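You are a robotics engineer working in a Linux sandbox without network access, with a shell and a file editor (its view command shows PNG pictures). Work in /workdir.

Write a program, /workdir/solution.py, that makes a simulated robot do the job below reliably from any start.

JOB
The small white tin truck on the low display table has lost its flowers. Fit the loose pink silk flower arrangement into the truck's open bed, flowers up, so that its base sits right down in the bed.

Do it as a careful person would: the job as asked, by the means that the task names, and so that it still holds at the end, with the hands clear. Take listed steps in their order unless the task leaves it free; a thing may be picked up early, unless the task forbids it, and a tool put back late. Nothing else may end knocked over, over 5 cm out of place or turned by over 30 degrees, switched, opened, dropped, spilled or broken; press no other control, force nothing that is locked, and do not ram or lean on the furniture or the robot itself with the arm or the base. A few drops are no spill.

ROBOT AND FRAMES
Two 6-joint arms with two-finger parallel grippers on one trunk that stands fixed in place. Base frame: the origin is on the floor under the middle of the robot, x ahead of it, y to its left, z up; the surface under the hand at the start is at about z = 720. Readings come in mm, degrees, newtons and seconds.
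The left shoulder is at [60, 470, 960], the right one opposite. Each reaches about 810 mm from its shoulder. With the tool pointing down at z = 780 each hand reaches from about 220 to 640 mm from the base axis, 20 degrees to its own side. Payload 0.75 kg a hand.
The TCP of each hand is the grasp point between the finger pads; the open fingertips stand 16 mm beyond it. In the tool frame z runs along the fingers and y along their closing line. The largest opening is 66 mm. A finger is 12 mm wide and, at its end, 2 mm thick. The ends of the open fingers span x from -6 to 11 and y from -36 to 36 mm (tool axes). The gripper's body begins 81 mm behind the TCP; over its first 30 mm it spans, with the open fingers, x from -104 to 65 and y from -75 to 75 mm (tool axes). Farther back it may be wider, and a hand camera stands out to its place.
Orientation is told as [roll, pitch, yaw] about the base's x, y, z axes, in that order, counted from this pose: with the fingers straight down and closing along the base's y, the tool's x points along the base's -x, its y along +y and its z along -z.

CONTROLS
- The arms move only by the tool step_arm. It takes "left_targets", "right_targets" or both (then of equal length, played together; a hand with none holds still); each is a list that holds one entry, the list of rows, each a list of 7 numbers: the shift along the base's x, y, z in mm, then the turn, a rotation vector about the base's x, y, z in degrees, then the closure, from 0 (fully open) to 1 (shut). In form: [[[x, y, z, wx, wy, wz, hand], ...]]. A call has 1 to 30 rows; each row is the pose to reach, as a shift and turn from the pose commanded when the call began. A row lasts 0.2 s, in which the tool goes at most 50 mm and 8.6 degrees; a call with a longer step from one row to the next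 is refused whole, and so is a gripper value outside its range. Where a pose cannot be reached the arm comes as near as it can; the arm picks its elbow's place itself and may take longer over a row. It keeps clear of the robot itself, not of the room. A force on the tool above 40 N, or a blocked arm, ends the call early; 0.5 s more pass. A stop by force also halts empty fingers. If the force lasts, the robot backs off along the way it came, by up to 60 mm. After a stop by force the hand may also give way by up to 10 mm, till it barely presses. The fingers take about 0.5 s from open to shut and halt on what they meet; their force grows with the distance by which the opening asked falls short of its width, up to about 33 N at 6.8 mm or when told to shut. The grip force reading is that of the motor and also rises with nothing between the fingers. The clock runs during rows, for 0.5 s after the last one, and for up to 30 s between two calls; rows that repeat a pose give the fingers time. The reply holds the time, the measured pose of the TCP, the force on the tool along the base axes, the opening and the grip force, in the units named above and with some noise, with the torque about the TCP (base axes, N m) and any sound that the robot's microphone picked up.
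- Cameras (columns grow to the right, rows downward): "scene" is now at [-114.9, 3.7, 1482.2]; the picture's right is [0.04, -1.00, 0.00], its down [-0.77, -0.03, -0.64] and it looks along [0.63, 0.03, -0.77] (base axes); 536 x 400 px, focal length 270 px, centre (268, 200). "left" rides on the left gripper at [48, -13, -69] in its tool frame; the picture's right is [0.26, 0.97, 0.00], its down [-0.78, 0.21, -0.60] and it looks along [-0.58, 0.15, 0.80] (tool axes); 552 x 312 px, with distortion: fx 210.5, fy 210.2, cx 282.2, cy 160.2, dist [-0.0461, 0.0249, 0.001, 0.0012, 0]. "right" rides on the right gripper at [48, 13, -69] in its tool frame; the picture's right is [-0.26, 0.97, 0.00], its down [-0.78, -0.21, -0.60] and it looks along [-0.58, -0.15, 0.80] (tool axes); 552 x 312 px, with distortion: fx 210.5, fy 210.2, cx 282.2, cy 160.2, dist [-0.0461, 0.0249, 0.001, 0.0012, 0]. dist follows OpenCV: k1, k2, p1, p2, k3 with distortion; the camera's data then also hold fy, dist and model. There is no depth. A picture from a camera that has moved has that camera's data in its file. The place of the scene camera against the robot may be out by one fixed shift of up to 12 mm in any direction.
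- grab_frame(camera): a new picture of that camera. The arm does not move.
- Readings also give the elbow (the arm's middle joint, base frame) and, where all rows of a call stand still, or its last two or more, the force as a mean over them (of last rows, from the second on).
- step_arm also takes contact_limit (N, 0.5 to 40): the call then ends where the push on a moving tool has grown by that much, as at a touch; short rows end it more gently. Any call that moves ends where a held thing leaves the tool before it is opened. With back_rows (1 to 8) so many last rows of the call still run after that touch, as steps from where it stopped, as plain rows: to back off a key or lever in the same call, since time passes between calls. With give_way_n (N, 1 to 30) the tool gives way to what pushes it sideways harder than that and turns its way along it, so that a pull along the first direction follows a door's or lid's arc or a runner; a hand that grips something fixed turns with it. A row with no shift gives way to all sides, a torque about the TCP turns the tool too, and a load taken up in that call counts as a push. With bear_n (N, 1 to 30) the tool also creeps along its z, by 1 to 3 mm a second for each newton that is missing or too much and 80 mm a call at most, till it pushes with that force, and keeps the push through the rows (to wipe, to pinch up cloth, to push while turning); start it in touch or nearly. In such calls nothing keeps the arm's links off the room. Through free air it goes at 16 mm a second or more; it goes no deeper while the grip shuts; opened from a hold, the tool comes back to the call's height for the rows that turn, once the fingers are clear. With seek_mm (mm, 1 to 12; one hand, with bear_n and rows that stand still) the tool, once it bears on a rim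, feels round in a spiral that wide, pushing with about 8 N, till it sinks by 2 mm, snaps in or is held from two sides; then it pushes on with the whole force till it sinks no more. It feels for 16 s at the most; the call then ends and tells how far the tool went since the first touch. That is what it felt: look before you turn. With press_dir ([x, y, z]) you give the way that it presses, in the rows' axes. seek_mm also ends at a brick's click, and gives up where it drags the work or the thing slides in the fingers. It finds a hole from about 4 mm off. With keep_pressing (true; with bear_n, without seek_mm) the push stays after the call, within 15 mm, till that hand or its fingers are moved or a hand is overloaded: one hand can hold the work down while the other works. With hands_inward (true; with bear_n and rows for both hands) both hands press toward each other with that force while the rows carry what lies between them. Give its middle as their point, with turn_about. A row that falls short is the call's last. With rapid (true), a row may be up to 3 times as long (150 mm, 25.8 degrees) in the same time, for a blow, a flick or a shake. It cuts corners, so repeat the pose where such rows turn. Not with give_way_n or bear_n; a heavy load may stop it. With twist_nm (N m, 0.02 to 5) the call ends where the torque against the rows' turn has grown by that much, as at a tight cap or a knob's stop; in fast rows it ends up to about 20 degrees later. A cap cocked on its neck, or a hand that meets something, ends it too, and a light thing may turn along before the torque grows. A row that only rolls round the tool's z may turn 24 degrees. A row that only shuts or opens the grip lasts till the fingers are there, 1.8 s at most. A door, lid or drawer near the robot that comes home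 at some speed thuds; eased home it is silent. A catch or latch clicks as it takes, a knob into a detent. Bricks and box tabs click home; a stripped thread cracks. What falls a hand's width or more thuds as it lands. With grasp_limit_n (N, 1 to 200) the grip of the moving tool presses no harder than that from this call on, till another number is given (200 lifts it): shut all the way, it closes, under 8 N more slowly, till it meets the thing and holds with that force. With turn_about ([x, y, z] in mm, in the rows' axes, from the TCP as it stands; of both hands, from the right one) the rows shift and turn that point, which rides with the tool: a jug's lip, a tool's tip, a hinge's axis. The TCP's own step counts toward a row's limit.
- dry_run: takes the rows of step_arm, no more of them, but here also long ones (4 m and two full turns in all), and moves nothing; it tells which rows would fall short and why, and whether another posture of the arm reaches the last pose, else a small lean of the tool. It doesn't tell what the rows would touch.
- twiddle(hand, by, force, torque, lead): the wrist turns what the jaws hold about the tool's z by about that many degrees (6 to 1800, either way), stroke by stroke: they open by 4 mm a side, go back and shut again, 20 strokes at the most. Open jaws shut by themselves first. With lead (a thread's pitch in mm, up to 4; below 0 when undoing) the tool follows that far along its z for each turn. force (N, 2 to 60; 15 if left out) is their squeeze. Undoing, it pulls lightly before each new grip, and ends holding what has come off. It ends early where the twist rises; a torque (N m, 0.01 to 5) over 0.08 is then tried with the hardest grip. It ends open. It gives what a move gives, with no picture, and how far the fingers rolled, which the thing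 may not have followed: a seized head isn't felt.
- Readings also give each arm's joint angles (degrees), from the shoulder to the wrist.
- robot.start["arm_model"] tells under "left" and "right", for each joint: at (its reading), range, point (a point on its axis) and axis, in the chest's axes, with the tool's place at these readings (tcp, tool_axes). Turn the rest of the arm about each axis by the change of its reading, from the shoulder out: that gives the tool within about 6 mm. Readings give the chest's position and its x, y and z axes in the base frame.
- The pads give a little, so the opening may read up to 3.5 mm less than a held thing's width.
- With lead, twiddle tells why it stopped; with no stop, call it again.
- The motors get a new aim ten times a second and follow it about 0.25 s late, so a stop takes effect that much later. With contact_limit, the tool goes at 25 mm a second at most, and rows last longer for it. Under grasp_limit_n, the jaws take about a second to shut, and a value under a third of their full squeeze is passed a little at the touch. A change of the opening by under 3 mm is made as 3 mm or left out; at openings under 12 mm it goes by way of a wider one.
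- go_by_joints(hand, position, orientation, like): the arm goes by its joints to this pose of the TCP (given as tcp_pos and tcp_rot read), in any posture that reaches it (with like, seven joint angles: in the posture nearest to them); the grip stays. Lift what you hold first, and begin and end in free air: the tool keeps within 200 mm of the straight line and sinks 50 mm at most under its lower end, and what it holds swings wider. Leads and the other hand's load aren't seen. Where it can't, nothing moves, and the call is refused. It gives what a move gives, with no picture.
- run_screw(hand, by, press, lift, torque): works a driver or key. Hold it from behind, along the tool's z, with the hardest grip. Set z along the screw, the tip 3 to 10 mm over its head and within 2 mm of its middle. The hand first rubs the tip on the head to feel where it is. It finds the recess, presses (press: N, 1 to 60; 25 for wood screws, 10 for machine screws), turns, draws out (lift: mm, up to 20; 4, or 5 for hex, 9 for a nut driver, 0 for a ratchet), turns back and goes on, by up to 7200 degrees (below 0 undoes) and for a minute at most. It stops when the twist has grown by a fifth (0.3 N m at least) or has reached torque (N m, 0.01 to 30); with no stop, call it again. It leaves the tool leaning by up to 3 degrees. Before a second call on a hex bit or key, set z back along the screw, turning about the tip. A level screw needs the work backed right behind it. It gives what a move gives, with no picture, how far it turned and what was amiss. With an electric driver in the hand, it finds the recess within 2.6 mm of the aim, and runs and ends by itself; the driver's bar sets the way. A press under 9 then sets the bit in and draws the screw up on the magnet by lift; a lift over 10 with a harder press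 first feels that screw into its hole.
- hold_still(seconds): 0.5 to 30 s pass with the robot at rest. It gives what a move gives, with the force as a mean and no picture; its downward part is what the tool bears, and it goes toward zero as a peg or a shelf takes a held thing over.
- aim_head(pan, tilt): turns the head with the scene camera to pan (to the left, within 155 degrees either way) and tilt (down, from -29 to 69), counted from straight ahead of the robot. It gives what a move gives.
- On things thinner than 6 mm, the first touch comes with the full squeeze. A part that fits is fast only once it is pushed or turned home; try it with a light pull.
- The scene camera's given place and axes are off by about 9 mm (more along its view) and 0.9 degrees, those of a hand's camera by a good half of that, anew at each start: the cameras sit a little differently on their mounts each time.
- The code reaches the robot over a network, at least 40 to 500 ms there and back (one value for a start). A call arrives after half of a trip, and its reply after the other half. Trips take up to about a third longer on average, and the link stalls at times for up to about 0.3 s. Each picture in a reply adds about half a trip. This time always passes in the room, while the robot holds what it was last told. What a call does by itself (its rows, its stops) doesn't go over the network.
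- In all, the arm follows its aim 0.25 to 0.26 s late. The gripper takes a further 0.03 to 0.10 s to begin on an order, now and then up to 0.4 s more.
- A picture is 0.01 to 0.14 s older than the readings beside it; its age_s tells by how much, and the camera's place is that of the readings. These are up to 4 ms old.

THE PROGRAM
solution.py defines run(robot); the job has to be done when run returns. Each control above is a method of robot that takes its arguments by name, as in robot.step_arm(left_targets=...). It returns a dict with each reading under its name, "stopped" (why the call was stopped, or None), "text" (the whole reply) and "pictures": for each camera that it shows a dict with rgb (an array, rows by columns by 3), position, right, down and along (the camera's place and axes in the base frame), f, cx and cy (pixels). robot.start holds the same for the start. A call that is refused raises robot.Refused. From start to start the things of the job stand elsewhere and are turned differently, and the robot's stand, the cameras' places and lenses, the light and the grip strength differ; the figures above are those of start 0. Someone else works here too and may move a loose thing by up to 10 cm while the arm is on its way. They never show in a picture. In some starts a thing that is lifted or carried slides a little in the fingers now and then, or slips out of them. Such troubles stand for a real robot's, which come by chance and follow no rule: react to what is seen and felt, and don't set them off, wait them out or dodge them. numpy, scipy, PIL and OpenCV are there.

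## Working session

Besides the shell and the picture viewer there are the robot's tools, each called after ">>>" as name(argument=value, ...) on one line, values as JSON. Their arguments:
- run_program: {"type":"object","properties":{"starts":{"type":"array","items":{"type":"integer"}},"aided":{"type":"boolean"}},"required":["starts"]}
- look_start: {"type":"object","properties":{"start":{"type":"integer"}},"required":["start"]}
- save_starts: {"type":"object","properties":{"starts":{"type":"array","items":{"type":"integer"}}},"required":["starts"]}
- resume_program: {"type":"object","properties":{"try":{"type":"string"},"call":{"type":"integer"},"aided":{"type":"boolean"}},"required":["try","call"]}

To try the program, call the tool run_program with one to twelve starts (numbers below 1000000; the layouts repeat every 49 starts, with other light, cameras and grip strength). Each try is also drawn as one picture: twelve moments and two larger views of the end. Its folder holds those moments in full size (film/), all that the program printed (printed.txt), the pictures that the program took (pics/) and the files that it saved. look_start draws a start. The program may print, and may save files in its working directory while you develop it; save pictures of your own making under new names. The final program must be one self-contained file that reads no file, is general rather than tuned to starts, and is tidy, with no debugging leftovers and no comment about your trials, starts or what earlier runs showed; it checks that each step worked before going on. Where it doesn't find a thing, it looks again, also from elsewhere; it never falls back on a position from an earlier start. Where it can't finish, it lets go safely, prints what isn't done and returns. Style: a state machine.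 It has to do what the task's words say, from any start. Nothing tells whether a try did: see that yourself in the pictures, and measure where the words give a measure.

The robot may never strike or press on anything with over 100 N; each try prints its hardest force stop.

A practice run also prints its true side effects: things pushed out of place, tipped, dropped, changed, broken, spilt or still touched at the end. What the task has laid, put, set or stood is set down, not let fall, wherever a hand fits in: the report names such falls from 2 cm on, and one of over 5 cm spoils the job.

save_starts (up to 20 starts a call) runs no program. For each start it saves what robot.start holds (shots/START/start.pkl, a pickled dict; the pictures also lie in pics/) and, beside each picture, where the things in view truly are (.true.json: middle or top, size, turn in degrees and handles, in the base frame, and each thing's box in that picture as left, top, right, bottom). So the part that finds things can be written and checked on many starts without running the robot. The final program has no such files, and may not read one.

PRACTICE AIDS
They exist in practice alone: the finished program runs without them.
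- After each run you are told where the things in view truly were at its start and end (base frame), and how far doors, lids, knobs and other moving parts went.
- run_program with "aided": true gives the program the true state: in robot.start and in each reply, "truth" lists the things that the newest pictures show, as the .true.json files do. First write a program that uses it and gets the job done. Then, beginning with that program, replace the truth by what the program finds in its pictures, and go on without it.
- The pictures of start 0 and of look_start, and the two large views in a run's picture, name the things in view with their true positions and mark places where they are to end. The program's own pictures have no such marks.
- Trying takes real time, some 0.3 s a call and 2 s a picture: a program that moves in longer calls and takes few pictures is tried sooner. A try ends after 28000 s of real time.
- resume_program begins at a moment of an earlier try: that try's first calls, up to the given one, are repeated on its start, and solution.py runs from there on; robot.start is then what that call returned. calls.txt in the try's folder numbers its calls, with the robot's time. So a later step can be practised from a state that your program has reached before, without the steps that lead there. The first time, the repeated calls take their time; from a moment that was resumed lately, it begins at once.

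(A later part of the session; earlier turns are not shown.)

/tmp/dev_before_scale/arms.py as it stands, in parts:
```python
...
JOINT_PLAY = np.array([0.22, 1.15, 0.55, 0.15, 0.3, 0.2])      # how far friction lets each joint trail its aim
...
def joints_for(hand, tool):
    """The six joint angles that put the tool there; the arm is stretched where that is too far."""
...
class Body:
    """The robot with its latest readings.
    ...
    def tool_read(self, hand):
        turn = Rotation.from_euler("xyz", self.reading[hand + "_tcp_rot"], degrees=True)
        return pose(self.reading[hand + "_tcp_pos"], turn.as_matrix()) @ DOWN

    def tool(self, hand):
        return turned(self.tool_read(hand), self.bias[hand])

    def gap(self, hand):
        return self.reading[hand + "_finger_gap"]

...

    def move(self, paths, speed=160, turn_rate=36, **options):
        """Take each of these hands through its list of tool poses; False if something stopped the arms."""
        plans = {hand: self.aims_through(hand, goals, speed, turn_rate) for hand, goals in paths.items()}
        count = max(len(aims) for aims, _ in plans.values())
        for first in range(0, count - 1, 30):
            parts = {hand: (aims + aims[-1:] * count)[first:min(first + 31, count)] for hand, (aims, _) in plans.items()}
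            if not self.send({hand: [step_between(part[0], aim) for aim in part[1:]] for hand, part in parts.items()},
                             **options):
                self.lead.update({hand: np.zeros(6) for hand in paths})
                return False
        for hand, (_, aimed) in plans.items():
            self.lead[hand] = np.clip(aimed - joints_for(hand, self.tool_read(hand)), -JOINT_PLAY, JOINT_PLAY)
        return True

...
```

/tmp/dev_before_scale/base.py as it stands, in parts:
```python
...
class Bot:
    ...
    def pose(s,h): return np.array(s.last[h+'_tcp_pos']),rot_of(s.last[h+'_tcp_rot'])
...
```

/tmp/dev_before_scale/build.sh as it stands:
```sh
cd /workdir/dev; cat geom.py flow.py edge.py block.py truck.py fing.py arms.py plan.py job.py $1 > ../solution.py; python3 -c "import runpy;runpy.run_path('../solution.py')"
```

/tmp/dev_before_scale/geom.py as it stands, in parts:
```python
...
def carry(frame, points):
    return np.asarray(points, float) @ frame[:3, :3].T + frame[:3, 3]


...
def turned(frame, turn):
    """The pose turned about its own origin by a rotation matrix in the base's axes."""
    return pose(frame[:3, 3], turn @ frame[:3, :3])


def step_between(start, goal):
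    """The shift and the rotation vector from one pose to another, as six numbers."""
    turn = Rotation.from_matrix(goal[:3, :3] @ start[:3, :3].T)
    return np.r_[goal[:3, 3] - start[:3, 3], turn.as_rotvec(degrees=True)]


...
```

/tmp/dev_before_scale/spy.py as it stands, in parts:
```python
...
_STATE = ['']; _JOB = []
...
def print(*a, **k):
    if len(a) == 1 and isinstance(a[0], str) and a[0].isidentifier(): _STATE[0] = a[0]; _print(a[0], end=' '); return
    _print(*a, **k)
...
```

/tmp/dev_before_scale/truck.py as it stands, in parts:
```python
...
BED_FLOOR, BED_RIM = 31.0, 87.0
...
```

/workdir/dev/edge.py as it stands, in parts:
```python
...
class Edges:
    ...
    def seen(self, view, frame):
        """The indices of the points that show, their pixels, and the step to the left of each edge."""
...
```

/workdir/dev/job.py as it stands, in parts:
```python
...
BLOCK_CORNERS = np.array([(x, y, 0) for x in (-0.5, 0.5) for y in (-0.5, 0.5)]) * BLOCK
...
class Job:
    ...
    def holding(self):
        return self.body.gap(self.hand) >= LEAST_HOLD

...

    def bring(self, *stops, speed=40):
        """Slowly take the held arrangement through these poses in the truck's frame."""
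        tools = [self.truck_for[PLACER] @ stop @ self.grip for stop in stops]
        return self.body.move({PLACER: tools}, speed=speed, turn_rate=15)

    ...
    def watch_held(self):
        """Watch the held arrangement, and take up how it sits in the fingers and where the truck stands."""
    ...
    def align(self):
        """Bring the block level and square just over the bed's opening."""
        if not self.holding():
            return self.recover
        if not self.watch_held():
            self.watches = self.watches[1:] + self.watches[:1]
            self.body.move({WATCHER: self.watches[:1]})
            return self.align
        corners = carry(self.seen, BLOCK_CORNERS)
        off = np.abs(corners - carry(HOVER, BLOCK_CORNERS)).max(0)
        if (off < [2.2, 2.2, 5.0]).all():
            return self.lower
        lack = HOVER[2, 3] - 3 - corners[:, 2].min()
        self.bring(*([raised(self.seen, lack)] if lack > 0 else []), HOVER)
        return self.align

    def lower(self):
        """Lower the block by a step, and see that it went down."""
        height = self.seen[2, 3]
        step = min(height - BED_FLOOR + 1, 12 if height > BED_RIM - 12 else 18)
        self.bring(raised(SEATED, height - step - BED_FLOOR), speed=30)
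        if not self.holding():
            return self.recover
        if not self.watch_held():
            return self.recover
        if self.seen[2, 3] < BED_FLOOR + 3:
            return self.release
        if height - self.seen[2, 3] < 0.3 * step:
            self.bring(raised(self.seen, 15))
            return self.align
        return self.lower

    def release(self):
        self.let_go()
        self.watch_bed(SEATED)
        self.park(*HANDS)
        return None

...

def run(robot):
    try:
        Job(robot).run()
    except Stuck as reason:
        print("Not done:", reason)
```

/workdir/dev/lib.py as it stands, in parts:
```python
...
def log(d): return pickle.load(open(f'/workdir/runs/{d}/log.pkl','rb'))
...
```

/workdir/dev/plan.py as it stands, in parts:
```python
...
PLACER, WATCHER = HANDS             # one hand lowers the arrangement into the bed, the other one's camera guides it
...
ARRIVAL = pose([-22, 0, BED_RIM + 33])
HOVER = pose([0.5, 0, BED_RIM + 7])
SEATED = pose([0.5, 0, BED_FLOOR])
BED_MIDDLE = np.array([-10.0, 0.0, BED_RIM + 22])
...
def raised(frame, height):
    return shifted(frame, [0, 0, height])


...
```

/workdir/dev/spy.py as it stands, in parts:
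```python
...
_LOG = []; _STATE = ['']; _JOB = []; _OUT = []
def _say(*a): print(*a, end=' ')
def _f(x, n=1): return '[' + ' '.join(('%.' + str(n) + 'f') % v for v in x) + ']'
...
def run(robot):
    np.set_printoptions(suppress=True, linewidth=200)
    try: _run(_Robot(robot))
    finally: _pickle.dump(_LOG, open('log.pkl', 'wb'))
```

```bash
cd /workdir/dev; cat truck.py fing.py lib.py mont.py crop.py tplan.py; cat ../runs/024_start9/printed.txt | head -60
```

```text
# ---------------------------------------------------------------- the truck
# Its frame: origin on the table under the middle of the bed, x toward the cab.

BED_FLOOR, BED_RIM = 31.0, 87.0
BED = np.array([113.0, 79.0])
TRUCK_MIDDLE = np.array([50.0, 0.0, 70.0])
UP, RIGHT, REAR, NONE = (0, 0, 1), (0, -1, 0), (-1, 0, 0), (0, 0, 0)


def wheel(x):
    angles = np.radians(np.arange(60, -241, -25))
    return np.c_[x + 18 * np.cos(angles), np.full(len(angles), -60), 27 + 18 * np.sin(angles)]


def with_left_side(chains):
    mirror = np.array([1, -1, 1])
    return [(kind, face * side, NONE, (corners * side)[::side[1]])
            for kind, face, corners in chains for side in (np.abs(mirror), mirror)]


TRUCK_MARKS = with_left_side([
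    (STEP, UP, [(42, -39.6, 86.7), (-56.7, -39.6, 86.7), (-56.7, 0, 86.7)]),           # rim
    (STEP, RIGHT, wheel(-8.7)), (STEP, RIGHT, wheel(177.6)),
    (STEP, RIGHT, [(120, -39.5, 97.8), (69, -39.5, 97.8)]),                             # window
    (STEP, RIGHT, [(67.9, -42, 100), (67.9, -42, 135.1), (112, -42, 135.1)]),
    (SEAM, RIGHT, [(57.9, -42, 34), (57.9, -42, 83)]),                                  # door
    (SEAM, RIGHT, [(134, -42, 60), (134, -42, 94)]),
    (SEAM, RIGHT, [(75, -43.4, 84.3), (88, -43.4, 84.3)]),
    (SEAM, RIGHT, [(152, -38.7, 82.4), (198, -38.7, 82.4)]),                            # hood
    (STEP, RIGHT, [(40, -61.7, 24.6), (135, -61.7, 24.6)]),                             # running board
    (SEAM, REAR, [(56.7, 0, 135.5), (56.7, -38, 135.5)]),                               # cab
    (CORNER, REAR, [(56.7, -41.8, 93), (56.7, -41.8, 130)]),
    (STEP, REAR, [(-59.3, 0, 70.1), (-59.3, -15, 70.1), (-59.3, -15, 61.5)]),           # price label
    (SEAM, REAR, [(-59.3, 0, 54.1), (-59.3, -11, 54.1)]),
    (STEP, REAR, [(-59.3, 0, 27), (-59.3, -40, 27)]),                                   # tailgate
    (CORNER, REAR, [(-59.3, -42.3, 45), (-59.3, -42.3, 83)]),
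])
TRUCK_TOP = with_left_side([
    (CORNER, UP, [(-45, -62, 53), (28, -62, 53)]), (CORNER, UP, [(148, -62, 53), (212, -62, 53)]),   # fenders
    (CORNER, UP, [(60, 0, 143), (60, -40, 143), (117, -40, 143), (117, 0, 143)]),                    # roof
])
TRUCK = Edges(TRUCK_MARKS, 4)
TRUCK_ROUGHLY = Edges(TRUCK_MARKS + TRUCK_TOP, 12)


def fit_truck(view, frame, reaches=(4, 3, 2, 1.5)):
    """Refine the truck's pose; also gives how many more of its edge points agree than would by chance."""
    for reach in reaches:
        misfit, count = match_edges(view, TRUCK, frame, reach)
        frame = adjust(frame, TRUCK_MIDDLE, misfit, [10, 10, 10, 3, 3, 3], 0.3 * reach)
    return frame, agreement(misfit(frame)) - 0.35 * count


def best_truck(view, guesses, reach, stride):
    slid = itertools.islice(slide_edges(view, TRUCK_ROUGHLY, guesses, reach, stride), 10)
    fits = [fit_truck(view, frame) for frame in slid]
    if not fits:
        return None, 0.0
    return fit_truck(view, max(fits, key=lambda fit: fit[1])[0], (2, 1.5))


def search_truck(view, table):
    """Look for the truck in the whole picture, wherever an arm could reach it."""
    height, width = view.grey.shape
    pixels = np.mgrid[20:width:40, 20:height:40].reshape(2, -1).T
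    places = view.at_height(pixels, table + TRUCK_MIDDLE[2])
    places = places[(places[:, 0] > 200) & (size(places[:, :2], axis=1) < 750)]
    guesses = (upright(place, yaw) @ pose(-TRUCK_MIDDLE) for place in places for yaw in range(-180, 180, 9))
    return best_truck(view, guesses, 22, 2)


def locate_truck(view, frame):
    """Look for the truck near this pose."""
    middle = carry(frame, TRUCK_MIDDLE)
    sight = middle - view.eye
    guesses = (pose(middle + farther * sight, roll * unit(sight)) @ upright(np.zeros(3), yaw) @ pose(-middle) @ frame
               for farther in (-0.1, -0.05, 0, 0.05, 0.1) for roll in (-5, 0, 5) for yaw in (-10, -5, 0, 5, 10))
    return best_truck(view, guesses, 48, 2)


def track_truck(view, frame):
    """Like locate_truck, but quick where the truck is nearly where it is expected."""
    fit = fit_truck(view, frame, (3, 2, 1.5))
    if fit[1] < 70:
        fit = max(fit, best_truck(view, [frame], 30, 2), key=lambda fit: fit[1])
    return fit if fit[1] >= 70 else max(fit, locate_truck(view, frame), key=lambda fit: fit[1])


# ---------------------------------------------------------------- the fingers in the hand's picture

# Outline of an open finger's end in the tool frame; the other finger is its mirror image in y.
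FINGER = np.array([[13.6, 41.4, -5.0], [10.7, 32.2, 12.2], [0.9, 31.9, 11.7], [-5.2, 33.6, -5.0]])


def outline(corners, count=10):
    """Points along a chain of corners, and the chain's direction at each."""
    along = np.linspace(0.15, 0.85, count)[:, None]
    points = [a + along * (b - a) for a, b in zip(corners[:-1], corners[1:])]
    return np.concatenate(points), np.repeat(unit(np.diff(corners, axis=0)), count, axis=0)


def snap_to_steps(image, pixels, normals, reach):
    """The strongest rise of brightness along each normal: its pixel and its height."""
    steps = np.arange(-reach - 1.5, reach + 1.51, 0.25)
    profile = sample(image, pixels[:, None] + steps[:, None] * normals[:, None])
    rise, steps = profile[:, 6:] - profile[:, :-6], steps[3:-3]
    top = rise.max(1, keepdims=True)
    weight = np.maximum(rise - 0.6 * top, 0) * (np.abs(steps - steps[rise.argmax(1), None]) < 1.6) + 1e-9
    return pixels + normals * ((weight * steps).sum(1) / weight.sum(1))[:, None], top[:, 0]


def calibrate_mount(picture, mount):
    """The camera's pose in the tool frame, from the open fingers' outline, and the share of it that is seen."""
    view = View(picture, mount)
    sides = outline(FINGER[::-1]), outline(FINGER * [1, -1, 1])
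    points, tangents = (np.concatenate(part) for part in zip(*sides))
    shifts = np.array(list(itertools.product(np.arange(-18, 18.1, 1.2), repeat=3)))
    pixels, normals = across(view, points + shifts[:, None], tangents)
    contrast = sample(view.log_grey, pixels + 2 * normals) - sample(view.log_grey, pixels - 2 * normals)
    tool = pose(shifts[np.clip(contrast, -0.3, 0.6).sum(1).argmax()])
    for reach in (3, 2):
        pixels, normals = across(view, carry(tool, points), tangents)
        found, rise = snap_to_steps(view.rgb.mean(2), pixels, normals, reach)
        clear = rise > 10
        misfit = lambda f: ((view.project(carry(f, points)) - found) * normals).sum(1)[clear]
        tool = adjust(tool, np.zeros(3), misfit, [5, 5, 5, 0.1, 0.1, 0.1], 0.5)
    return inverse(tool) @ mount, np.sum(np.abs(misfit(tool)) < 1) / len(points)
from reach import *
for f in ('flow','edge','fing','truck','arms','plan','block','job'): exec(open(f'/workdir/dev/{f}.py').read())
import time
def start(s): return pickle.load(open(f'/workdir/shots/{s}/start.pkl','rb'))
def readT(r,h): return pose(r[h+'_tcp_pos'],Rot.from_euler('xyz',r[h+'_tcp_rot'],degrees=True).as_matrix())@DOWN
def draw(v,E,F,s=2,half=(130,85),mid=(70,0,65),flip=True):
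    i,px,nm=E.seen(v,F); fo,ok=snap(v,E.kinds[i],px,nm,1.5)
    c=v.project(carry(F,mid)); o=np.round(c-half).astype(int)
    im=cv2.warpAffine(v.rgb,np.array([[s,0,-o[0]*s],[0,s,-o[1]*s]],float),(2*half[0]*s,2*half[1]*s),flags=cv2.INTER_CUBIC).clip(0,255).astype(np.uint8)
    for p,f,k in zip(px,fo,ok):
        cv2.circle(im,tuple(((p-o)*s*16).astype(int).tolist()),16,(0,160,0) if k and size(f-p)<.6 else (255,0,0),-1,16,4)
    return im[::-1,::-1].copy() if flip else im
def log(d): return pickle.load(open(f'/workdir/runs/{d}/log.pkl','rb'))
def vw(l): return View(l['pic'],l['frame'])
def six(F): return step_between(np.eye(4),F)
def trel(l):
    t=l['truth']
    if 'F' not in t or 'B' not in t: return None
    return np.r_[carry(inverse(upright([*t['B']['top'][:2],720],t['B']['yaw'])),t['F']['centre'])-[2.9,-.2,73],t['F']['yaw']-t['B']['yaw'],t['F']['tilt']]
def frel(R): return np.r_[carry(R,[2.9,-.2,73])-[2.9,-.2,73],yaw_of(R),tilt_of(R)]
def overlay(v,T,F,s=2,half=(110,100),truck=True):
    c=v.project(carry(T,[15,0,105])); o=np.round(c-half).astype(int)
    im=cv2.warpAffine(v.rgb,np.array([[s,0,-o[0]*s],[0,s,-o[1]*s]],float),(2*half[0]*s,2*half[1]*s),flags=cv2.INTER_CUBIC).clip(0,255).astype(np.uint8)
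    pt=lambda p:tuple(((p-o)*s*16).astype(int).tolist())
    for E,G in ((TRUCK,T),(BLOCK_OUTLINE,F))[0 if truck else 1:]:
        if G is None: continue
        i,px,nm=E.seen(v,G); fo,ok=snap(v,E.kinds[i],px,nm,1.5)
        for p,f,k in zip(px,fo,ok): cv2.circle(im,pt(p),16,(0,200,0) if k and size(f-p)<.6 else (255,0,0),-1,16,4)
    if F is not None:
        for d in dots_near(v,carry(F,FLOWER_MIDDLE)): cv2.circle(im,pt(d),70,(0,255,255),1,16,4)
        for p in v.project(carry(F,facing_blossoms(v,F))): cv2.circle(im,pt(p),18,(0,0,255),-1,16,4)
    return im[::-1,::-1].copy()
np.set_printoptions(precision=1)
import sys,pickle,numpy as np,cv2
def mont(ims,cols,out,tags=None):
    h=max(i.shape[0] for i in ims);w=max(i.shape[1] for i in ims)
    rows=(len(ims)+cols-1)//cols
    W=np.zeros((rows*h,cols*w,3),np.uint8)
    for k,i in enumerate(ims):
        i=np.ascontiguousarray(i)
        if i.ndim==2: i=np.dstack([i]*3)
        if tags: cv2.putText(i,str(tags[k]),(4,16),0,0.55,(0,255,255),2)
        W[k//cols*h:k//cols*h+i.shape[0],k%cols*w:k%cols*w+i.shape[1]]=i
    cv2.imwrite(out,W[:,:,::-1])
if __name__=='__main__':
    L=pickle.load(open(sys.argv[1]+'/log.pkl','rb'))
    idx=[i for i,l in enumerate(L) if l['cam']!='scene']
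    if len(sys.argv)>2: idx=eval(sys.argv[2])
    mont([L[i]['pic']['rgb'][::-1,::-1].copy() for i in idx],int(sys.argv[3]) if len(sys.argv)>3 else 4,'/tmp/a.png',[f"{i} {L[i]['tag']}" for i in idx])
import sys; sys.path.insert(0,'/workdir/dev')
from mont import *
ims=[];tags=[]
for a in sys.argv[2:]:
    d,idx=a.split(':'); L=pickle.load(open(f'/workdir/runs/{d}/log.pkl','rb'))
    for i in eval('['+idx+']'):
        im=L[i]['pic']['rgb'][::-1,::-1][80:312,150:410]; ims.append(cv2.resize(im,None,fx=1.5,fy=1.5,interpolation=cv2.INTER_CUBIC)); tags.append(f"{d[4:]} {i}")
mont(ims,int(sys.argv[1]),'/tmp/a.png',tags)
import sys; sys.path.insert(0,'dev')
from lib import *
class R: start=start(0)
b=Body(R)
for s in range(49):
    F,T=layout(s); t0=time.time()
    p=plan_placing(b,F,T,8) or plan_staging(b,F,T,('right','left')); msg=''
    if p and not p.into_bed:
        S=inverse(T)@p.path[-1]; msg='stage %s %d,%d -> %s %d'%(p.hand,yaw_of(p.grip@DOWN),tilt_of(p.grip@DOWN),S[:2,3].round(),yaw_of(S)); p=plan_placing(b,p.path[-1],T,8)
    w=p and plan_watch(b,p,T)
    print(s,msg,p and 'lean %d'%round(tilt_of(p.grip@DOWN)),w and (round(yaw_of(w[0]@DOWN)),round(tilt_of(w[0]@DOWN)),round(size((w[0]@b.mount['right'])[:3,3]-carry(T,BED_MIDDLE)))),'%.1fs'%(time.time()-t0))

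survey@0 #0s 
sight_truck@9 #1l #2r 
look@22 #3r F5.0 #4r F3.9 #5r F3.8 true [-110 -251 0] y20 t0 B[517 50 751 0] 
survey@32 #6s 
look@36 #7r F10.6 true [-110 -251 0] y20 t0 B[517 50 751 0] 
choose@39 right False -19 10 
approach@39 #8r true [-110 -251 0] y20 t0 B[517 50 751 0] 
grasp@44 gap 8.2 
stage@48 g8.2> 
look@57 #9r F14.5 true [-142 -167 0] y-16 t0 B[517 50 751 0] 
choose@61 left True -19 26 
look@65 #10l F9.9 true [-142 -167 0] y-16 t0 B[517 50 751 0] 
choose@69 left True -19 26 
approach@74 #11l true [-142 -167 0] y-16 t0 B[517 50 751 0] 
grasp@76 gap 8.2 
lift_over_bed@82 gap 8.2 
align@90 #12r T115 H9.5 [-29.4 -8.8 127.1 0.3 4.8 2.5] c[-23 -9 127] true [-24 -9 125] y3 t5 B[517 50 751 0] g8.2 
align@93 #13r T111 H11.4 [-2.8 0.0 94.4 0.3 0.6 -0.3] c[-2 -0 94] true [-1 0 93] y0 t1 B[517 50 751 0] g8.2 
align@96 #14r T109 H11.2 [1.0 2.9 90.9 0.2 0.1 0.1] c[1 3 91] true [2 4 89] y0 t0 B[517 50 751 0] g8.2 
align@100 #15r T113 H9.9 [1.6 1.2 94.4 -0.2 0.1 -0.1] c[2 1 94] true [2 1 93] y0 t1 B[517 50 751 0] g8.2 
lower@100 #16r T111 H11.5 [-3.1 0.1 81.0 -0.5 0.2 -0.2] c[-3 1 81] true [-2 2 80] y0 t0 B[516 50 751 0] g8.2 
lower@103 #17r T104 H9.5 [1.9 -0.2 73.3 -0.1 -1.1 -0.1] c[1 -0 73] true [0 -1 73] y0 t1 B[520 50 751 0] g8.2 
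lower@107 #18r T98 H9.8 [0.7 -2.5 72.4 -2.2 -5.8 0.0] c[-7 0 72] true [-5 1 71] y0 t6 B[536 50 751 0] g8.2 
align@114 #19r T106 H9.0 [-0.4 -1.2 73.4 -1.4 -4.4 0.2] c[-6 1 73] true [-5 0 72] y-1 t5 B[529 50 751 1] g8.2 
align@119 #20r T116 H9.8 [-1.4 -0.4 85.6 -0.7 0.8 0.3] c[-0 0 86] true [1 1 85] y-1 t1 B[527 50 751 1] g8.2 
align@122 #21r T114 H10.5 [1.2 -0.7 96.2 0.8 -0.3 -0.4] c[1 -2 96] true [2 -1 95] y-1 t0 B[527 50 751 1] g8.2 
lower@122 #22r T109 H9.0 [-1.9 0.9 80.4 -0.0 0.6 -0.1] c[-1 1 80] true [0 1 79] y-1 t1 B[527 50 751 1] g8.2 
lower@126 #23r T110 H9.7 [-2.7 -1.2 74.2 -0.0 -1.4 -0.3] c[-4 -1 74] true [-3 -1 73] y-1 t2 B[533 50 751 1] g8.2 
lower@130 #24r T107 H11.9 [-1.3 0.4 73.5 2.2 -5.4 0.5] c[-8 -2 73] true [-8 -3 73] y-1 t6 B[550 50 751 1] g8.6 
align@137 #25r T99 H8.8 [-1.9 0.8 78.3 1.5 -3.7 0.5] c[-7 -1 78] true [-5 0 77] y1 t4 B[544 50 751 0] g8.2 
align@141 #26r T109 H8.9 [-3.0 -0.0 79.1 -0.9 2.0 0.3] c[-1 1 79] true [1 3 78] y1 t2 B[540 50 751 0] g8.2 
align@145 #27r T100 H8.2 [-1.7 1.0 84.5 -0.3 1.1 -0.2] c[-0 1 84] true [1 1 85] y0 t1 B[539 50 751 0] g8.2 
align@148 #28r T107 H10.2 [1.5 -0.4 96.7 1.3 -0.8 -0.5] c[0 -2 97] true [1 -1 95] y0 t1 B[540 50 751 0] g8.2 
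lower@148 #29r T115 H8.9 [-1.6 -1.0 82.3 -0.2 0.6 0.5] c[-1 -1 82] true [1 2 80] y1 t1 B[541 50 751 0] g8.2 
lower@151 #30r T101 H9.1 [-1.2 -0.1 76.0 -0.8 -1.9 -0.2] c[-4 1 76] true [-2 3 74] y0 t2 B[549 50 751 0] g8.2 
lower@155 #31r T98 H8.1 [-0.7 0.5 74.9 -0.7 -0.9 0.1] c[-2 1 75] true [-1 2 74] y0 t1 B[553 50 751 0] g8.2 
align@162 #32r T102 H10.2 [-1.9 -0.1 85.2 -1.2 0.1 0.1] c[-2 1 85] true [-1 2 84] y0 t1 B[551 50 751 0] g8.2 
align@165 #33r T105 H8.4 [0.2 3.5 90.8 0.9 0.2 -0.3] c[0 2 91] true [1 3 90] y0 t1 B[551 50 751 0] g8.2 
align@168 #34r T104 H10.2 [-3.1 0.8 88.7 -0.0 0.4 0.5] c[-3 1 89] true [-1 2 87] y1 t0 B[551 50 751 0] g8.2 
align@172 #35r T103 H9.7 [-0.2 3.8 91.4 0.8 0.2 -0.3] c[0 3 91] true [0 3 90] y0 t1 B[551 50 751 0] g8.2 
align@175 #36r T106 H9.0 [0.6 -2.9 94.0 -0.3 -0.2 -0.1] c[0 -3 94] true [1 -2 92] y0 t1 B[551 50 751 0] g8.2 Not done: the step 'align' keeps failing
```

```bash
cd /workdir/dev; python3 - <<'E'
import re
s=open('spy.py').read()
s=s.replace("def _say(*a): print(*a, end=' ')","_TRACE = open('trace.txt', 'w') if '__file__' not in globals() or True else None\n_MOVES = []\ndef _say(*a): print(*a, end=' ', file=_TRACE, flush=True)")
s=s.replace("_TRACE = open('trace.txt', 'w') if '__file__' not in globals() or True else None","_TRACE = None")
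s=s.replace("""def run(robot):
    np.set""","""_mv = Body.move
def _spy_mv(self, paths, **k):
    before = {h: (self.tool_read(h), self.lead[h].copy(), self.reading[h + '_ft_force']) for h in paths}
    ok = _mv(self, paths, **k)
    for h in paths:
        _MOVES.append(dict(state=_STATE[0], hand=h, start=before[h][0], lead0=before[h][1], goals=[turned(g, self.bias[h].T) for g in paths[h]], end=self.tool_read(h), lead1=self.lead[h].copy(), ok=ok,
                           f0=before[h][2], f1=self.reading[h + '_ft_force'], gap=self.gap(h), k=k, time=self.reading['time_s']))
        if _STATE[0] in _FINE and h == PLACER: _say('e' + _f(step_between(paths[h][-1], self.tool(h))[:3]), 'fz%.0f' % self.reading[h + '_ft_force'][2])
    return ok
_FINE = ('align', 'enter', 'pass_arches', 'lower')
Body.move = _spy_mv
def run(robot):
    global _TRACE
    _TRACE = open('trace.txt', 'w')
    np.set""")
s=s.replace("finally: _pickle.dump(_LOG, open('log.pkl', 'wb'))","finally: _pickle.dump(_LOG, open('log.pkl', 'wb')); _pickle.dump(_MOVES, open('moves.pkl', 'wb')); print(dict(_JOB[-1].visits) if _JOB else '')")
open('spy.py','w').write(s)

s=open('plan.py').read()
s=s.replace("""HOVER = pose([0.5, 0, BED_RIM + 7])
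""","""TIPPED = (-5, 0, 0)
HOVER = pose([1.0, -0.5, BED_RIM + 10], TIPPED)
ENTERED = pose([1.0, -1.5, ARCH_TOP + 5], TIPPED)
ON_ARCH = pose([1.0, -1.5, ARCH_TOP - 3.5], TIPPED)
PAST_ARCH = pose([1.0, 1.5, ARCH_TOP - 8], TIPPED)
""")
open('plan.py','w').write(s)
s=open('truck.py').read()
s=s.replace("BED_FLOOR, BED_RIM = 31.0, 87.0","BED_FLOOR, ARCH_TOP, BED_RIM = 31.0, 74.5, 87.0")
open('truck.py','w').write(s)

s=open('arms.py').read()
s=s.replace("def move(self, paths, speed=160, turn_rate=36, **options):","def move(self, paths, speed=160, turn_rate=36, touching=False, **options):")
s=s.replace("""            self.lead[hand] = np.clip(aimed - joints_for(hand, self.tool_read(hand)), -JOINT_PLAY, JOINT_PLAY)
""","""            short = aimed - joints_for(hand, self.tool_read(hand))
            self.lead[hand] = short if touching else np.clip(short, -JOINT_PLAY, JOINT_PLAY)
""")
open('arms.py','w').write(s)

s=open('job.py').read()
s=s.replace("def bring(self, *stops, speed=40):","def bring(self, *stops, speed=40, touching=False):")
s=s.replace("speed=speed, turn_rate=15)","speed=speed, turn_rate=15, touching=touching)")
s=s.replace("""            return self.lower
        lack""","""            return self.enter
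        lack""")
a=s.index("    def lower(self):"); b=s.index("    def release(self):")
s=s[:a]+'''    def enter(self):
        """Lower the block through the bed's opening, to just over the wheel arches."""
        self.bring(ENTERED, speed=20, touching=True)
        if not self.holding() or not self.watch_held():
            return self.recover
        _, y, z = self.seen[:3, 3]
        if z > BED_RIM - 4:
            self.bring(raised(self.seen, 12))
            return self.align
        return self.pass_arches if y < 0.3 else self.enter

    def pass_arches(self):
        """Put the low side down inside its arch and slide the block over to it, so that the high side clears its own."""
        if self.seen[2, 3] > ARCH_TOP - 1:
            self.bring(ON_ARCH, speed=15, touching=True)
        else:
            self.bring(PAST_ARCH, speed=8, touching=True)
        if not self.holding() or not self.watch_held():
            return self.recover
        corners = carry(self.seen, BLOCK_CORNERS)
        right, left = corners[::2, 2].mean(), corners[1::2, 2].mean()
        if right < ARCH_TOP - 3.5 and left < ARCH_TOP - 3.5:
            return self.lower
        return self.pass_arches if left < ARCH_TOP - 2 else self.enter

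    def lower(self):
        """Lower the block by a step, and see that it went down."""
        height = self.seen[2, 3]
        step = min(height - BED_FLOOR + 1, 14)
        self.bring(raised(SEATED, height - step - BED_FLOOR), speed=20, touching=True)
        if not self.holding() or not self.watch_held():
            return self.recover
        if self.seen[2, 3] < BED_FLOOR + 3:
            return self.release
        if height - self.seen[2, 3] < 0.3 * step:
            self.bring(raised(self.seen, 5))
            return self.enter
        return self.lower

'''+s[b:]
s=s.replace("> 16:","> 8:")
open('job.py','w').write(s)
E
sh build.sh spy.py
```

```text
(no output)
```

>>> run_program(starts=[9,16,27,3], aided=true)

```text
start 9: the program ran to its end; ended at 169 s after 85 calls; force stops 0; side effects: posy is still touched; picture: runs/026_start9/film.png
truly, at the start (base frame, mm): small silk flower arrangement middle [459.0, -149.0, 793.0], turned 21.0 degrees; third top-shelf truck bed top [517.0, 50.0, 751.0], turned 0.0 degrees; third top-shelf truck rear wheels middle [508.0, 50.0, 747.0], turned to 0.0 degrees (shut 0.0, open 360.0); small tin truck middle [605.0, 50.0, 804.0], turned 0.0 degrees; third top-shelf truck front wheels middle [695.0, 50.0, 747.0], turned to 0.0 degrees (shut 0.0, open 360.0); navy ceramic pumpkin middle [628.0, 468.0, 814.0], turned -93.0 degrees
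truly, at the end (base frame, mm): small silk flower arrangement middle [546.0, 58.0, 862.0], turned -1.0 degrees; third top-shelf truck rear wheels middle [534.0, 53.0, 747.0], turned to 55.3 degrees (shut 0.0, open 360.0); small tin truck middle [631.0, 52.0, 804.0], turned -1.0 degrees; third top-shelf truck front wheels middle [721.0, 50.0, 747.0], turned to 57.0 degrees (shut 0.0, open 360.0); candle lid middle [824.0, 340.0, 849.0], turned -124.0 degrees; jar candle middle [834.0, 330.0, 1004.0], turned -92.0 degrees; navy ceramic pumpkin middle [628.0, 468.0, 814.0], turned -93.0 degrees; jar candle middle [824.0, 340.0, 794.0], turned -124.0 degrees; candle lid middle [834.0, 330.0, 1059.0], turned -92.0 degrees
truly, parts that move: third top-shelf truck rear wheels turns from 0 (shut) to 360 (open) degrees: 0 at the start, -1.5 to 55.3 on the way, 55.3 at the end; third top-shelf truck front wheels turns from 0 (shut) to 360 (open) degrees: 0 at the start, -1.4 to 57 on the way, 57 at the end
Not done: the step 'pass_arches' keeps failing
{'survey': 1, 'sight_truck': 1, 'look': 4, 'choose': 4, 'approach': 3, 'grasp': 3, 'stage': 2, 'lift_over_bed': 1, 'align': 8, 'enter': 3, 'pass_arches': 9}

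start 16: the program ran to its end; ended at 105 s after 57 calls; force stops 0; side effects: posy is still touched; picture: runs/026_start16/film.png
truly, at the start (base frame, mm): small silk flower arrangement middle [315.0, -116.0, 793.0], turned 20.0 degrees; third top-shelf truck bed top [467.0, 100.0, 751.0], turned 0.0 degrees; third top-shelf truck rear wheels middle [458.0, 100.0, 747.0], turned to 0.0 degrees (shut 0.0, open 360.0); small tin truck middle [555.0, 100.0, 804.0], turned 0.0 degrees; third top-shelf truck front wheels middle [645.0, 100.0, 747.0], turned to 0.0 degrees (shut 0.0, open 360.0)
truly, at the end (base frame, mm): small silk flower arrangement middle [501.0, 108.0, 862.0], turned -2.0 degrees; third top-shelf truck rear wheels middle [490.0, 102.0, 747.0], turned to 67.0 degrees (shut 0.0, open 360.0); small tin truck middle [587.0, 101.0, 804.0], turned -1.0 degrees; third top-shelf truck front wheels middle [677.0, 100.0, 747.0], turned to 68.1 degrees (shut 0.0, open 360.0); candle lid middle [774.0, 390.0, 849.0], turned -124.0 degrees; jar candle middle [784.0, 380.0, 1004.0], turned -92.0 degrees; navy ceramic pumpkin middle [578.0, 518.0, 814.0], turned -93.0 degrees; jar candle middle [774.0, 390.0, 794.0], turned -124.0 degrees; candle lid middle [784.0, 380.0, 1059.0], turned -92.0 degrees
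truly, parts that move: third top-shelf truck rear wheels turns from 0 (shut) to 360 (open) degrees: 0 at the start, 0 to 67 on the way, 67 at the end; third top-shelf truck front wheels turns from 0 (shut) to 360 (open) degrees: 0 at the start, 0 to 68.1 on the way, 68.1 at the end
Not done: the step 'pass_arches' keeps failing
{'survey': 1, 'sight_truck': 1, 'look': 3, 'choose': 3, 'approach': 2, 'grasp': 2, 'stage': 1, 'lift_over_bed': 1, 'align': 3, 'enter': 1, 'pass_arches': 9}

start 27: the program ran to its end; ended at 134 s after 58 calls; force stops 0; side effects: posy is still touched; picture: runs/026_start27/film.png
truly, at the start (base frame, mm): small silk flower arrangement middle [329.0, -121.0, 793.0], turned 15.0 degrees; third top-shelf truck bed top [467.0, 100.0, 751.0], turned 0.0 degrees; third top-shelf truck rear wheels middle [458.0, 100.0, 747.0], turned to 0.0 degrees (shut 0.0, open 360.0); small tin truck middle [555.0, 100.0, 804.0], turned 0.0 degrees
truly, at the end (base frame, mm): small silk flower arrangement middle [495.0, 106.0, 862.0], turned -1.0 degrees; third top-shelf truck rear wheels middle [483.0, 101.0, 747.0], turned to 51.5 degrees (shut 0.0, open 360.0); small tin truck middle [579.0, 100.0, 804.0], turned 0.0 degrees; third top-shelf truck front wheels middle [670.0, 100.0, 747.0], turned to 51.8 degrees (shut 0.0, open 360.0); candle lid middle [774.0, 390.0, 849.0], turned -124.0 degrees; jar candle middle [784.0, 380.0, 1004.0], turned -92.0 degrees; navy ceramic pumpkin middle [578.0, 518.0, 814.0], turned -93.0 degrees; jar candle middle [774.0, 390.0, 794.0], turned -124.0 degrees; candle lid middle [784.0, 380.0, 1059.0], turned -92.0 degrees
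truly, parts that move: third top-shelf truck rear wheels turns from 0 (shut) to 360 (open) degrees: 0 at the start, 0 to 51.5 on the way, 51.5 at the end; third top-shelf truck front wheels turns from 0 (shut) to 360 (open) degrees: 0 at the start, 0 to 51.8 on the way, 51.8 at the end
Not done: the step 'pass_arches' keeps failing
{'survey': 1, 'sight_truck': 1, 'look': 3, 'choose': 3, 'approach': 2, 'grasp': 2, 'stage': 1, 'lift_over_bed': 1, 'align': 3, 'enter': 1, 'pass_arches': 9}

start 3: the program ran to its end; ended at 153 s after 89 calls; force stops 0; side effects: posy is still touched; picture: runs/026_start3/film.png
truly, at the start (base frame, mm): small silk flower arrangement middle [292.0, -206.0, 793.0], turned -166.0 degrees; third top-shelf truck bed top [467.0, 50.0, 751.0], turned 0.0 degrees; third top-shelf truck rear wheels middle [458.0, 50.0, 747.0], turned to 0.0 degrees (shut 0.0, open 360.0); small tin truck middle [555.0, 50.0, 804.0], turned 0.0 degrees; boxwood sprig middle [747.0, -227.0, 740.0], turned 0.0 degrees
truly, at the end (base frame, mm): small silk flower arrangement middle [487.0, 58.0, 862.0], turned -2.0 degrees; third top-shelf truck bed top [485.0, 53.0, 751.0], turned -1.0 degrees; third top-shelf truck rear wheels middle [476.0, 53.0, 747.0], turned to 38.2 degrees (shut 0.0, open 360.0); small tin truck middle [573.0, 51.0, 804.0], turned -1.0 degrees; third top-shelf truck front wheels middle [663.0, 50.0, 747.0], turned to 39.8 degrees (shut 0.0, open 360.0); candle lid middle [774.0, 340.0, 849.0], turned -124.0 degrees; jar candle middle [784.0, 330.0, 1004.0], turned -92.0 degrees; navy ceramic pumpkin middle [578.0, 468.0, 814.0], turned -93.0 degrees
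truly, parts that move: third top-shelf truck rear wheels turns from 0 (shut) to 360 (open) degrees: 0 at the start, 0 to 38.2 on the way, 38.2 at the end; third top-shelf truck front wheels turns from 0 (shut) to 360 (open) degrees: 0 at the start, 0 to 39.8 on the way, 39.8 at the end
Not done: the step 'pass_arches' keeps failing
{'survey': 1, 'sight_truck': 1, 'look': 4, 'choose': 4, 'approach': 4, 'grasp': 4, 'stage': 2, 'lift_over_bed': 1, 'align': 6, 'enter': 2, 'pass_arches': 9}
```

```bash
cd /workdir/runs; for s in 16 27 9; do echo == $s; grep -E "^(align|enter|pass|lower)" 026_start$s/trace.txt | sed -E 's/ 751 / /; s/#[0-9]+r //' | cut -c1-170| head -16; done
```

```text
== 16
align@66 T101 H10.2 [-21.4 -10.8 131.0 -0.8 1.5 -0.1] c[-19 -10 131] true [-20 -9 129] y0 t2 B[467 100 0] g8.3 e[-1.0 2.1 0.2] fz-1 
align@70 T103 H10.2 [-2.4 -0.9 96.3 -5.4 0.4 -0.2] c[-2 6 96] true [-2 6 95] y0 t6 B[467 100 0] g8.3 e[-1.3 0.7 0.0] fz-3 
align@73 T101 H11.7 [-1.0 -1.1 97.7 -5.4 0.2 -0.0] c[-1 6 97] true [0 6 95] y0 t6 B[467 100 0] g8.3 
enter@73 e[-0.3 0.6 -0.7] fz6 T108 H9.9 [-2.3 -3.0 78.6 -5.9 0.7 0.2] c[-1 5 78] true [0 6 77] y0 t6 B[468 100 0] g8.3 
pass_arches@76 e[-1.5 1.1 -0.0] fz4 T99 H11.5 [-1.8 -1.6 71.0 -5.2 -0.1 -0.8] c[-2 5 71] true [-1 6 69] y-1 t5 B[469 100 0] g8.3 
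pass_arches@80 e[0.8 -1.5 3.6] fz2 T97 H11.3 [-1.9 -3.3 70.4 -6.3 -0.4 -0.5] c[-2 5 70] true [-1 6 69] y-1 t6 B[474 100 0] g8.3 
pass_arches@83 e[0.7 -0.7 3.3] fz-1 T96 H9.8 [-0.5 -1.3 70.5 -5.2 -1.1 -0.1] c[-2 5 70] true [-1 5 69] y-1 t6 B[478 102 0] g8.3 
pass_arches@87 e[0.5 -1.4 3.3] fz-1 T99 H10.5 [-0.8 -2.2 71.4 -5.2 -1.0 -0.8] c[-2 4 71] true [-1 5 69] y-2 t6 B[483 102 0] g8.3 
pass_arches@90 e[-0.3 -2.4 4.3] fz-1 T102 H8.9 [-1.8 -3.5 71.9 -5.4 -0.7 -1.0] c[-3 3 72] true [0 5 69] y-2 t6 B[486 102 0] g8.3 
pass_arches@94 e[-1.4 -3.0 4.6] fz2 T101 H8.7 [-1.4 -2.7 71.8 -5.3 -0.8 -0.9] c[-2 4 71] true [0 5 69] y-2 t6 B[489 102 0] g8.3 
pass_arches@97 e[0.4 -2.2 4.8] fz3 T103 H9.0 [-1.2 -3.0 71.4 -5.7 -1.1 -1.0] c[-2 4 71] true [-1 6 69] y-1 t6 B[494 102 -1] g8.5 
pass_arches@101 e[0.0 -2.4 3.8] fz0 T92 H8.9 [-0.9 -2.9 70.9 -5.8 -1.2 -0.9] c[-2 4 71] true [-1 6 69] y-1 t6 B[499 102 -1] g8.5 
== 27
align@85 T105 H9.8 [-21.3 -5.8 131.7 -0.6 1.3 0.3] c[-20 -5 132] true [-20 -5 130] y0 t2 B[467 100 0] g8.5 e[0.3 1.9 -0.0] fz-0 
align@90 T109 H11.0 [-2.0 0.4 97.0 -5.4 1.0 0.0] c[-1 7 97] true [0 8 95] y0 t6 B[467 100 0] g8.5 e[0.2 0.9 1.6] fz4 
align@94 T106 H10.4 [2.1 0.4 98.2 -5.2 -0.3 0.3] c[2 7 98] true [2 7 97] y0 t5 B[467 100 0] g8.5 
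enter@94 e[-0.4 0.4 0.9] fz7 T110 H9.1 [-1.0 -2.8 79.0 -6.5 -0.3 1.1] c[-1 5 79] true [0 6 78] y1 t6 B[467 100 0] g8.3 
pass_arches@98 e[0.5 -1.0 1.0] fz-3 T103 H10.9 [0.7 -2.8 73.3 -4.8 -0.6 -0.0] c[-0 3 73] true [1 4 72] y0 t5 B[469 100 0] g8.3 
pass_arches@103 e[1.4 -2.1 2.3] fz11 T98 H10.4 [1.0 -2.7 70.1 -5.9 -1.7 -0.3] c[-1 5 70] true [0 5 69] y-1 t6 B[474 100 0] g8.3 
pass_arches@107 e[0.9 -2.3 3.4] fz-2 T97 H9.8 [0.3 -2.7 70.4 -5.8 -1.0 -0.4] c[-1 5 70] true [0 5 69] y-1 t6 B[479 100 0] g8.3 
pass_arches@111 e[0.8 -2.7 3.5] fz-1 T102 H8.9 [-1.0 -3.3 70.5 -5.9 -0.4 -0.1] c[-1 4 70] true [0 5 69] y0 t6 B[482 100 0] g8.3 
pass_arches@116 e[0.1 -2.2 3.8] fz-2 T98 H11.0 [-0.4 -2.4 70.9 -5.5 -0.6 -0.5] c[-1 5 71] true [0 5 69] y-1 t6 B[485 100 0] g8.3 
pass_arches@120 e[-0.8 -2.2 3.7] fz0 T97 H8.9 [-0.3 -2.0 71.1 -5.3 -0.5 -0.4] c[-1 5 71] true [0 5 69] y-1 t6 B[486 100 0] g8.3 
pass_arches@124 e[-0.1 -1.8 4.3] fz0 T100 H9.0 [0.0 -1.8 70.4 -5.6 -0.5 -0.7] c[-1 5 70] true [1 6 69] y-1 t6 B[488 100 0] g8.3 
pass_arches@129 e[0.8 -1.5 3.4] fz-0 T98 H9.0 [-0.2 -2.6 70.1 -6.0 -0.4 -0.4] c[-1 5 70] true [1 5 69] y-1 t6 B[491 101 0] g8.3 
== 9
align@101 T112 H10.2 [-23.3 -7.8 129.6 -0.7 2.8 1.9] c[-20 -7 129] true [-20 -6 128] y2 t3 B[517 50 0] g8.2 e[-1.2 -0.3 0.8] fz-1 
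align@105 T121 H10.4 [-2.4 -2.9 97.2 -5.4 0.3 0.0] c[-2 4 97] true [-1 5 95] y0 t6 B[517 50 0] g8.2 e[-0.5 0.6 1.7] fz-4 
align@108 T119 H10.5 [0.5 0.5 98.1 -5.0 0.3 -0.2] c[1 7 98] true [1 7 97] y0 t5 B[517 50 0] g8.2 
enter@108 e[-1.5 0.4 3.2] fz5 T123 H8.1 [-1.4 -3.1 83.6 -5.2 -0.2 -0.0] c[-2 4 83] true [0 5 81] y0 t5 B[517 50 0] g8.2 e[-0.8 0.0 4.4] fz-10 
align@115 T119 H10.1 [-6.6 -0.9 97.7 -4.1 2.2 -0.1] c[-4 4 97] true [-3 6 95] y0 t5 B[517 50 0] g8.2 e[-2.0 0.2 2.6] fz-1 
align@119 T117 H11.6 [-0.6 -0.4 99.5 -5.0 -0.3 -0.4] c[-1 6 99] true [0 7 97] y0 t5 B[517 50 0] g8.2 
enter@119 e[-1.2 2.5 3.8] fz5 T120 H10.6 [-0.2 -0.0 83.3 -5.6 -0.3 0.3] c[-1 7 83] true [1 8 82] y0 t6 B[517 50 0] g8.2 e[-0.9 1.7 4.2] fz-8 
align@126 T114 H11.2 [1.6 1.3 101.2 -5.7 -0.7 0.2] c[1 9 101] true [1 9 99] y0 t6 B[516 50 0] g8.2 e[-2.1 0.3 8.2] fz-4 
align@130 T108 H10.4 [-0.4 -1.6 104.7 -5.5 -0.4 0.0] c[-1 5 104] true [0 7 102] y0 t6 B[516 50 0] g8.2 e[-0.8 -0.1 -0.6] fz-2 
align@133 T116 H11.5 [0.4 -0.1 96.1 -5.0 0.1 -0.2] c[1 6 96] true [1 7 94] y0 t5 B[516 50 0] g8.2 
enter@133 e[-1.3 -0.4 -0.7] fz6 T117 H9.0 [-2.4 -3.4 78.5 -5.5 0.5 0.1] c[-2 4 78] true [0 5 77] y-1 t5 B[516 50 0] g8.2 
pass_arches@137 e[-1.1 -0.0 0.1] fz6 T117 H7.9 [-1.4 -1.8 71.7 -4.9 -0.0 -0.3] c[-1 4 71] true [0 5 69] y-1 t5 B[517 50 0] g8.2 
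pass_arches@141 e[2.6 -1.5 3.1] fz9 T110 H10.5 [-0.7 -2.1 70.4 -5.7 -1.4 -1.2] c[-2 5 70] true [-1 6 69] y-1 t6 B[524 50 0] g8.2 
pass_arches@145 e[-0.4 -1.9 4.1] fz-2 T106 H7.9 [-2.1 -2.9 71.3 -5.6 -0.7 -0.5] c[-3 4 71] true [-1 5 69] y-1 t6 B[528 51 0] g8.2 
pass_arches@149 e[-0.7 -2.5 4.3] fz-0 T109 H8.9 [-1.8 -2.6 71.1 -5.5 -0.3 -0.7] c[-2 4 71] true [-1 5 69] y-1 t6 B[532 51 0] g8.2 
pass_arches@153 e[-0.5 -2.5 4.4] fz-1 T108 H9.9 [-2.0 -3.7 71.7 -5.7 -0.3 -0.4] c[-2 3 71] true [0 5 69] y-1 t6 B[534 51 0] g8.2 
```

```bash
cd /workdir; cat dev/e14.py; ls runs/025_start11 runs/025_start11/pics runs/026_start16/film; python3 - <<'E'
import sys; sys.path.insert(0,'dev')
from lib import *
from mont import mont
L=log('026_start16'); l=L[-3]
im=l['pic']['rgb'][::-1,::-1][70:312,150:410]
cv2.imwrite('/tmp/a.png',cv2.resize(im,None,fx=4,fy=4,interpolation=cv2.INTER_CUBIC)[:,:,::-1])
E
```

```text
def run(robot):
    j = Job(robot); b = j.body; j.survey(); j.sight_truck(); j.park('right'); h = 'left'; _STATE[0] = 'top'
    T = j.truck_for[h]
    for z, lean in ((250, -12), (215, -12)):
        for y in (50, 38, 20, 0, -20, -38, -50)[::1 if z == 250 else -1]:
            tool = pointing([0, 0, 0], 0 if z == 250 else -15, lean); cam = (tool @ b.mount[h])[:3, 3]
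            tool = T @ shifted(tool, np.array([-25 if z == 250 else -45, y, z]) - cam)
            if b.reaches(h, tool): j.go_and_look(h, tool)
    b.move({h: [raised(b.tool(h), 60)]})
runs/025_start11:
calls.txt
film
film.png
log.pkl
pics
printed.txt
solution.py

runs/025_start11/pics:
000_left.json
000_left.png
000_right.json
000_right.png
000_scene.json
000_scene.png
003_scene.json
003_scene.png
005_left.json
005_left.png
009_right.json
009_right.png
013_left.json
013_left.png
015_left.json
015_left.png
017_left.json
017_left.png
020_left.json
020_left.png
022_left.json
022_left.png
024_left.json
024_left.png
027_left.json
027_left.png
029_left.json
029_left.png
031_left.json
031_left.png
033_left.json
033_left.png

runs/026_start16/film:
00_0s.png
01_7s.png
02_12s.png
03_26s.png
04_36s.png
05_44s.png
06_58s.png
07_63s.png
08_76s.png
09_90s.png
10_97s.png
11_105s.png
```

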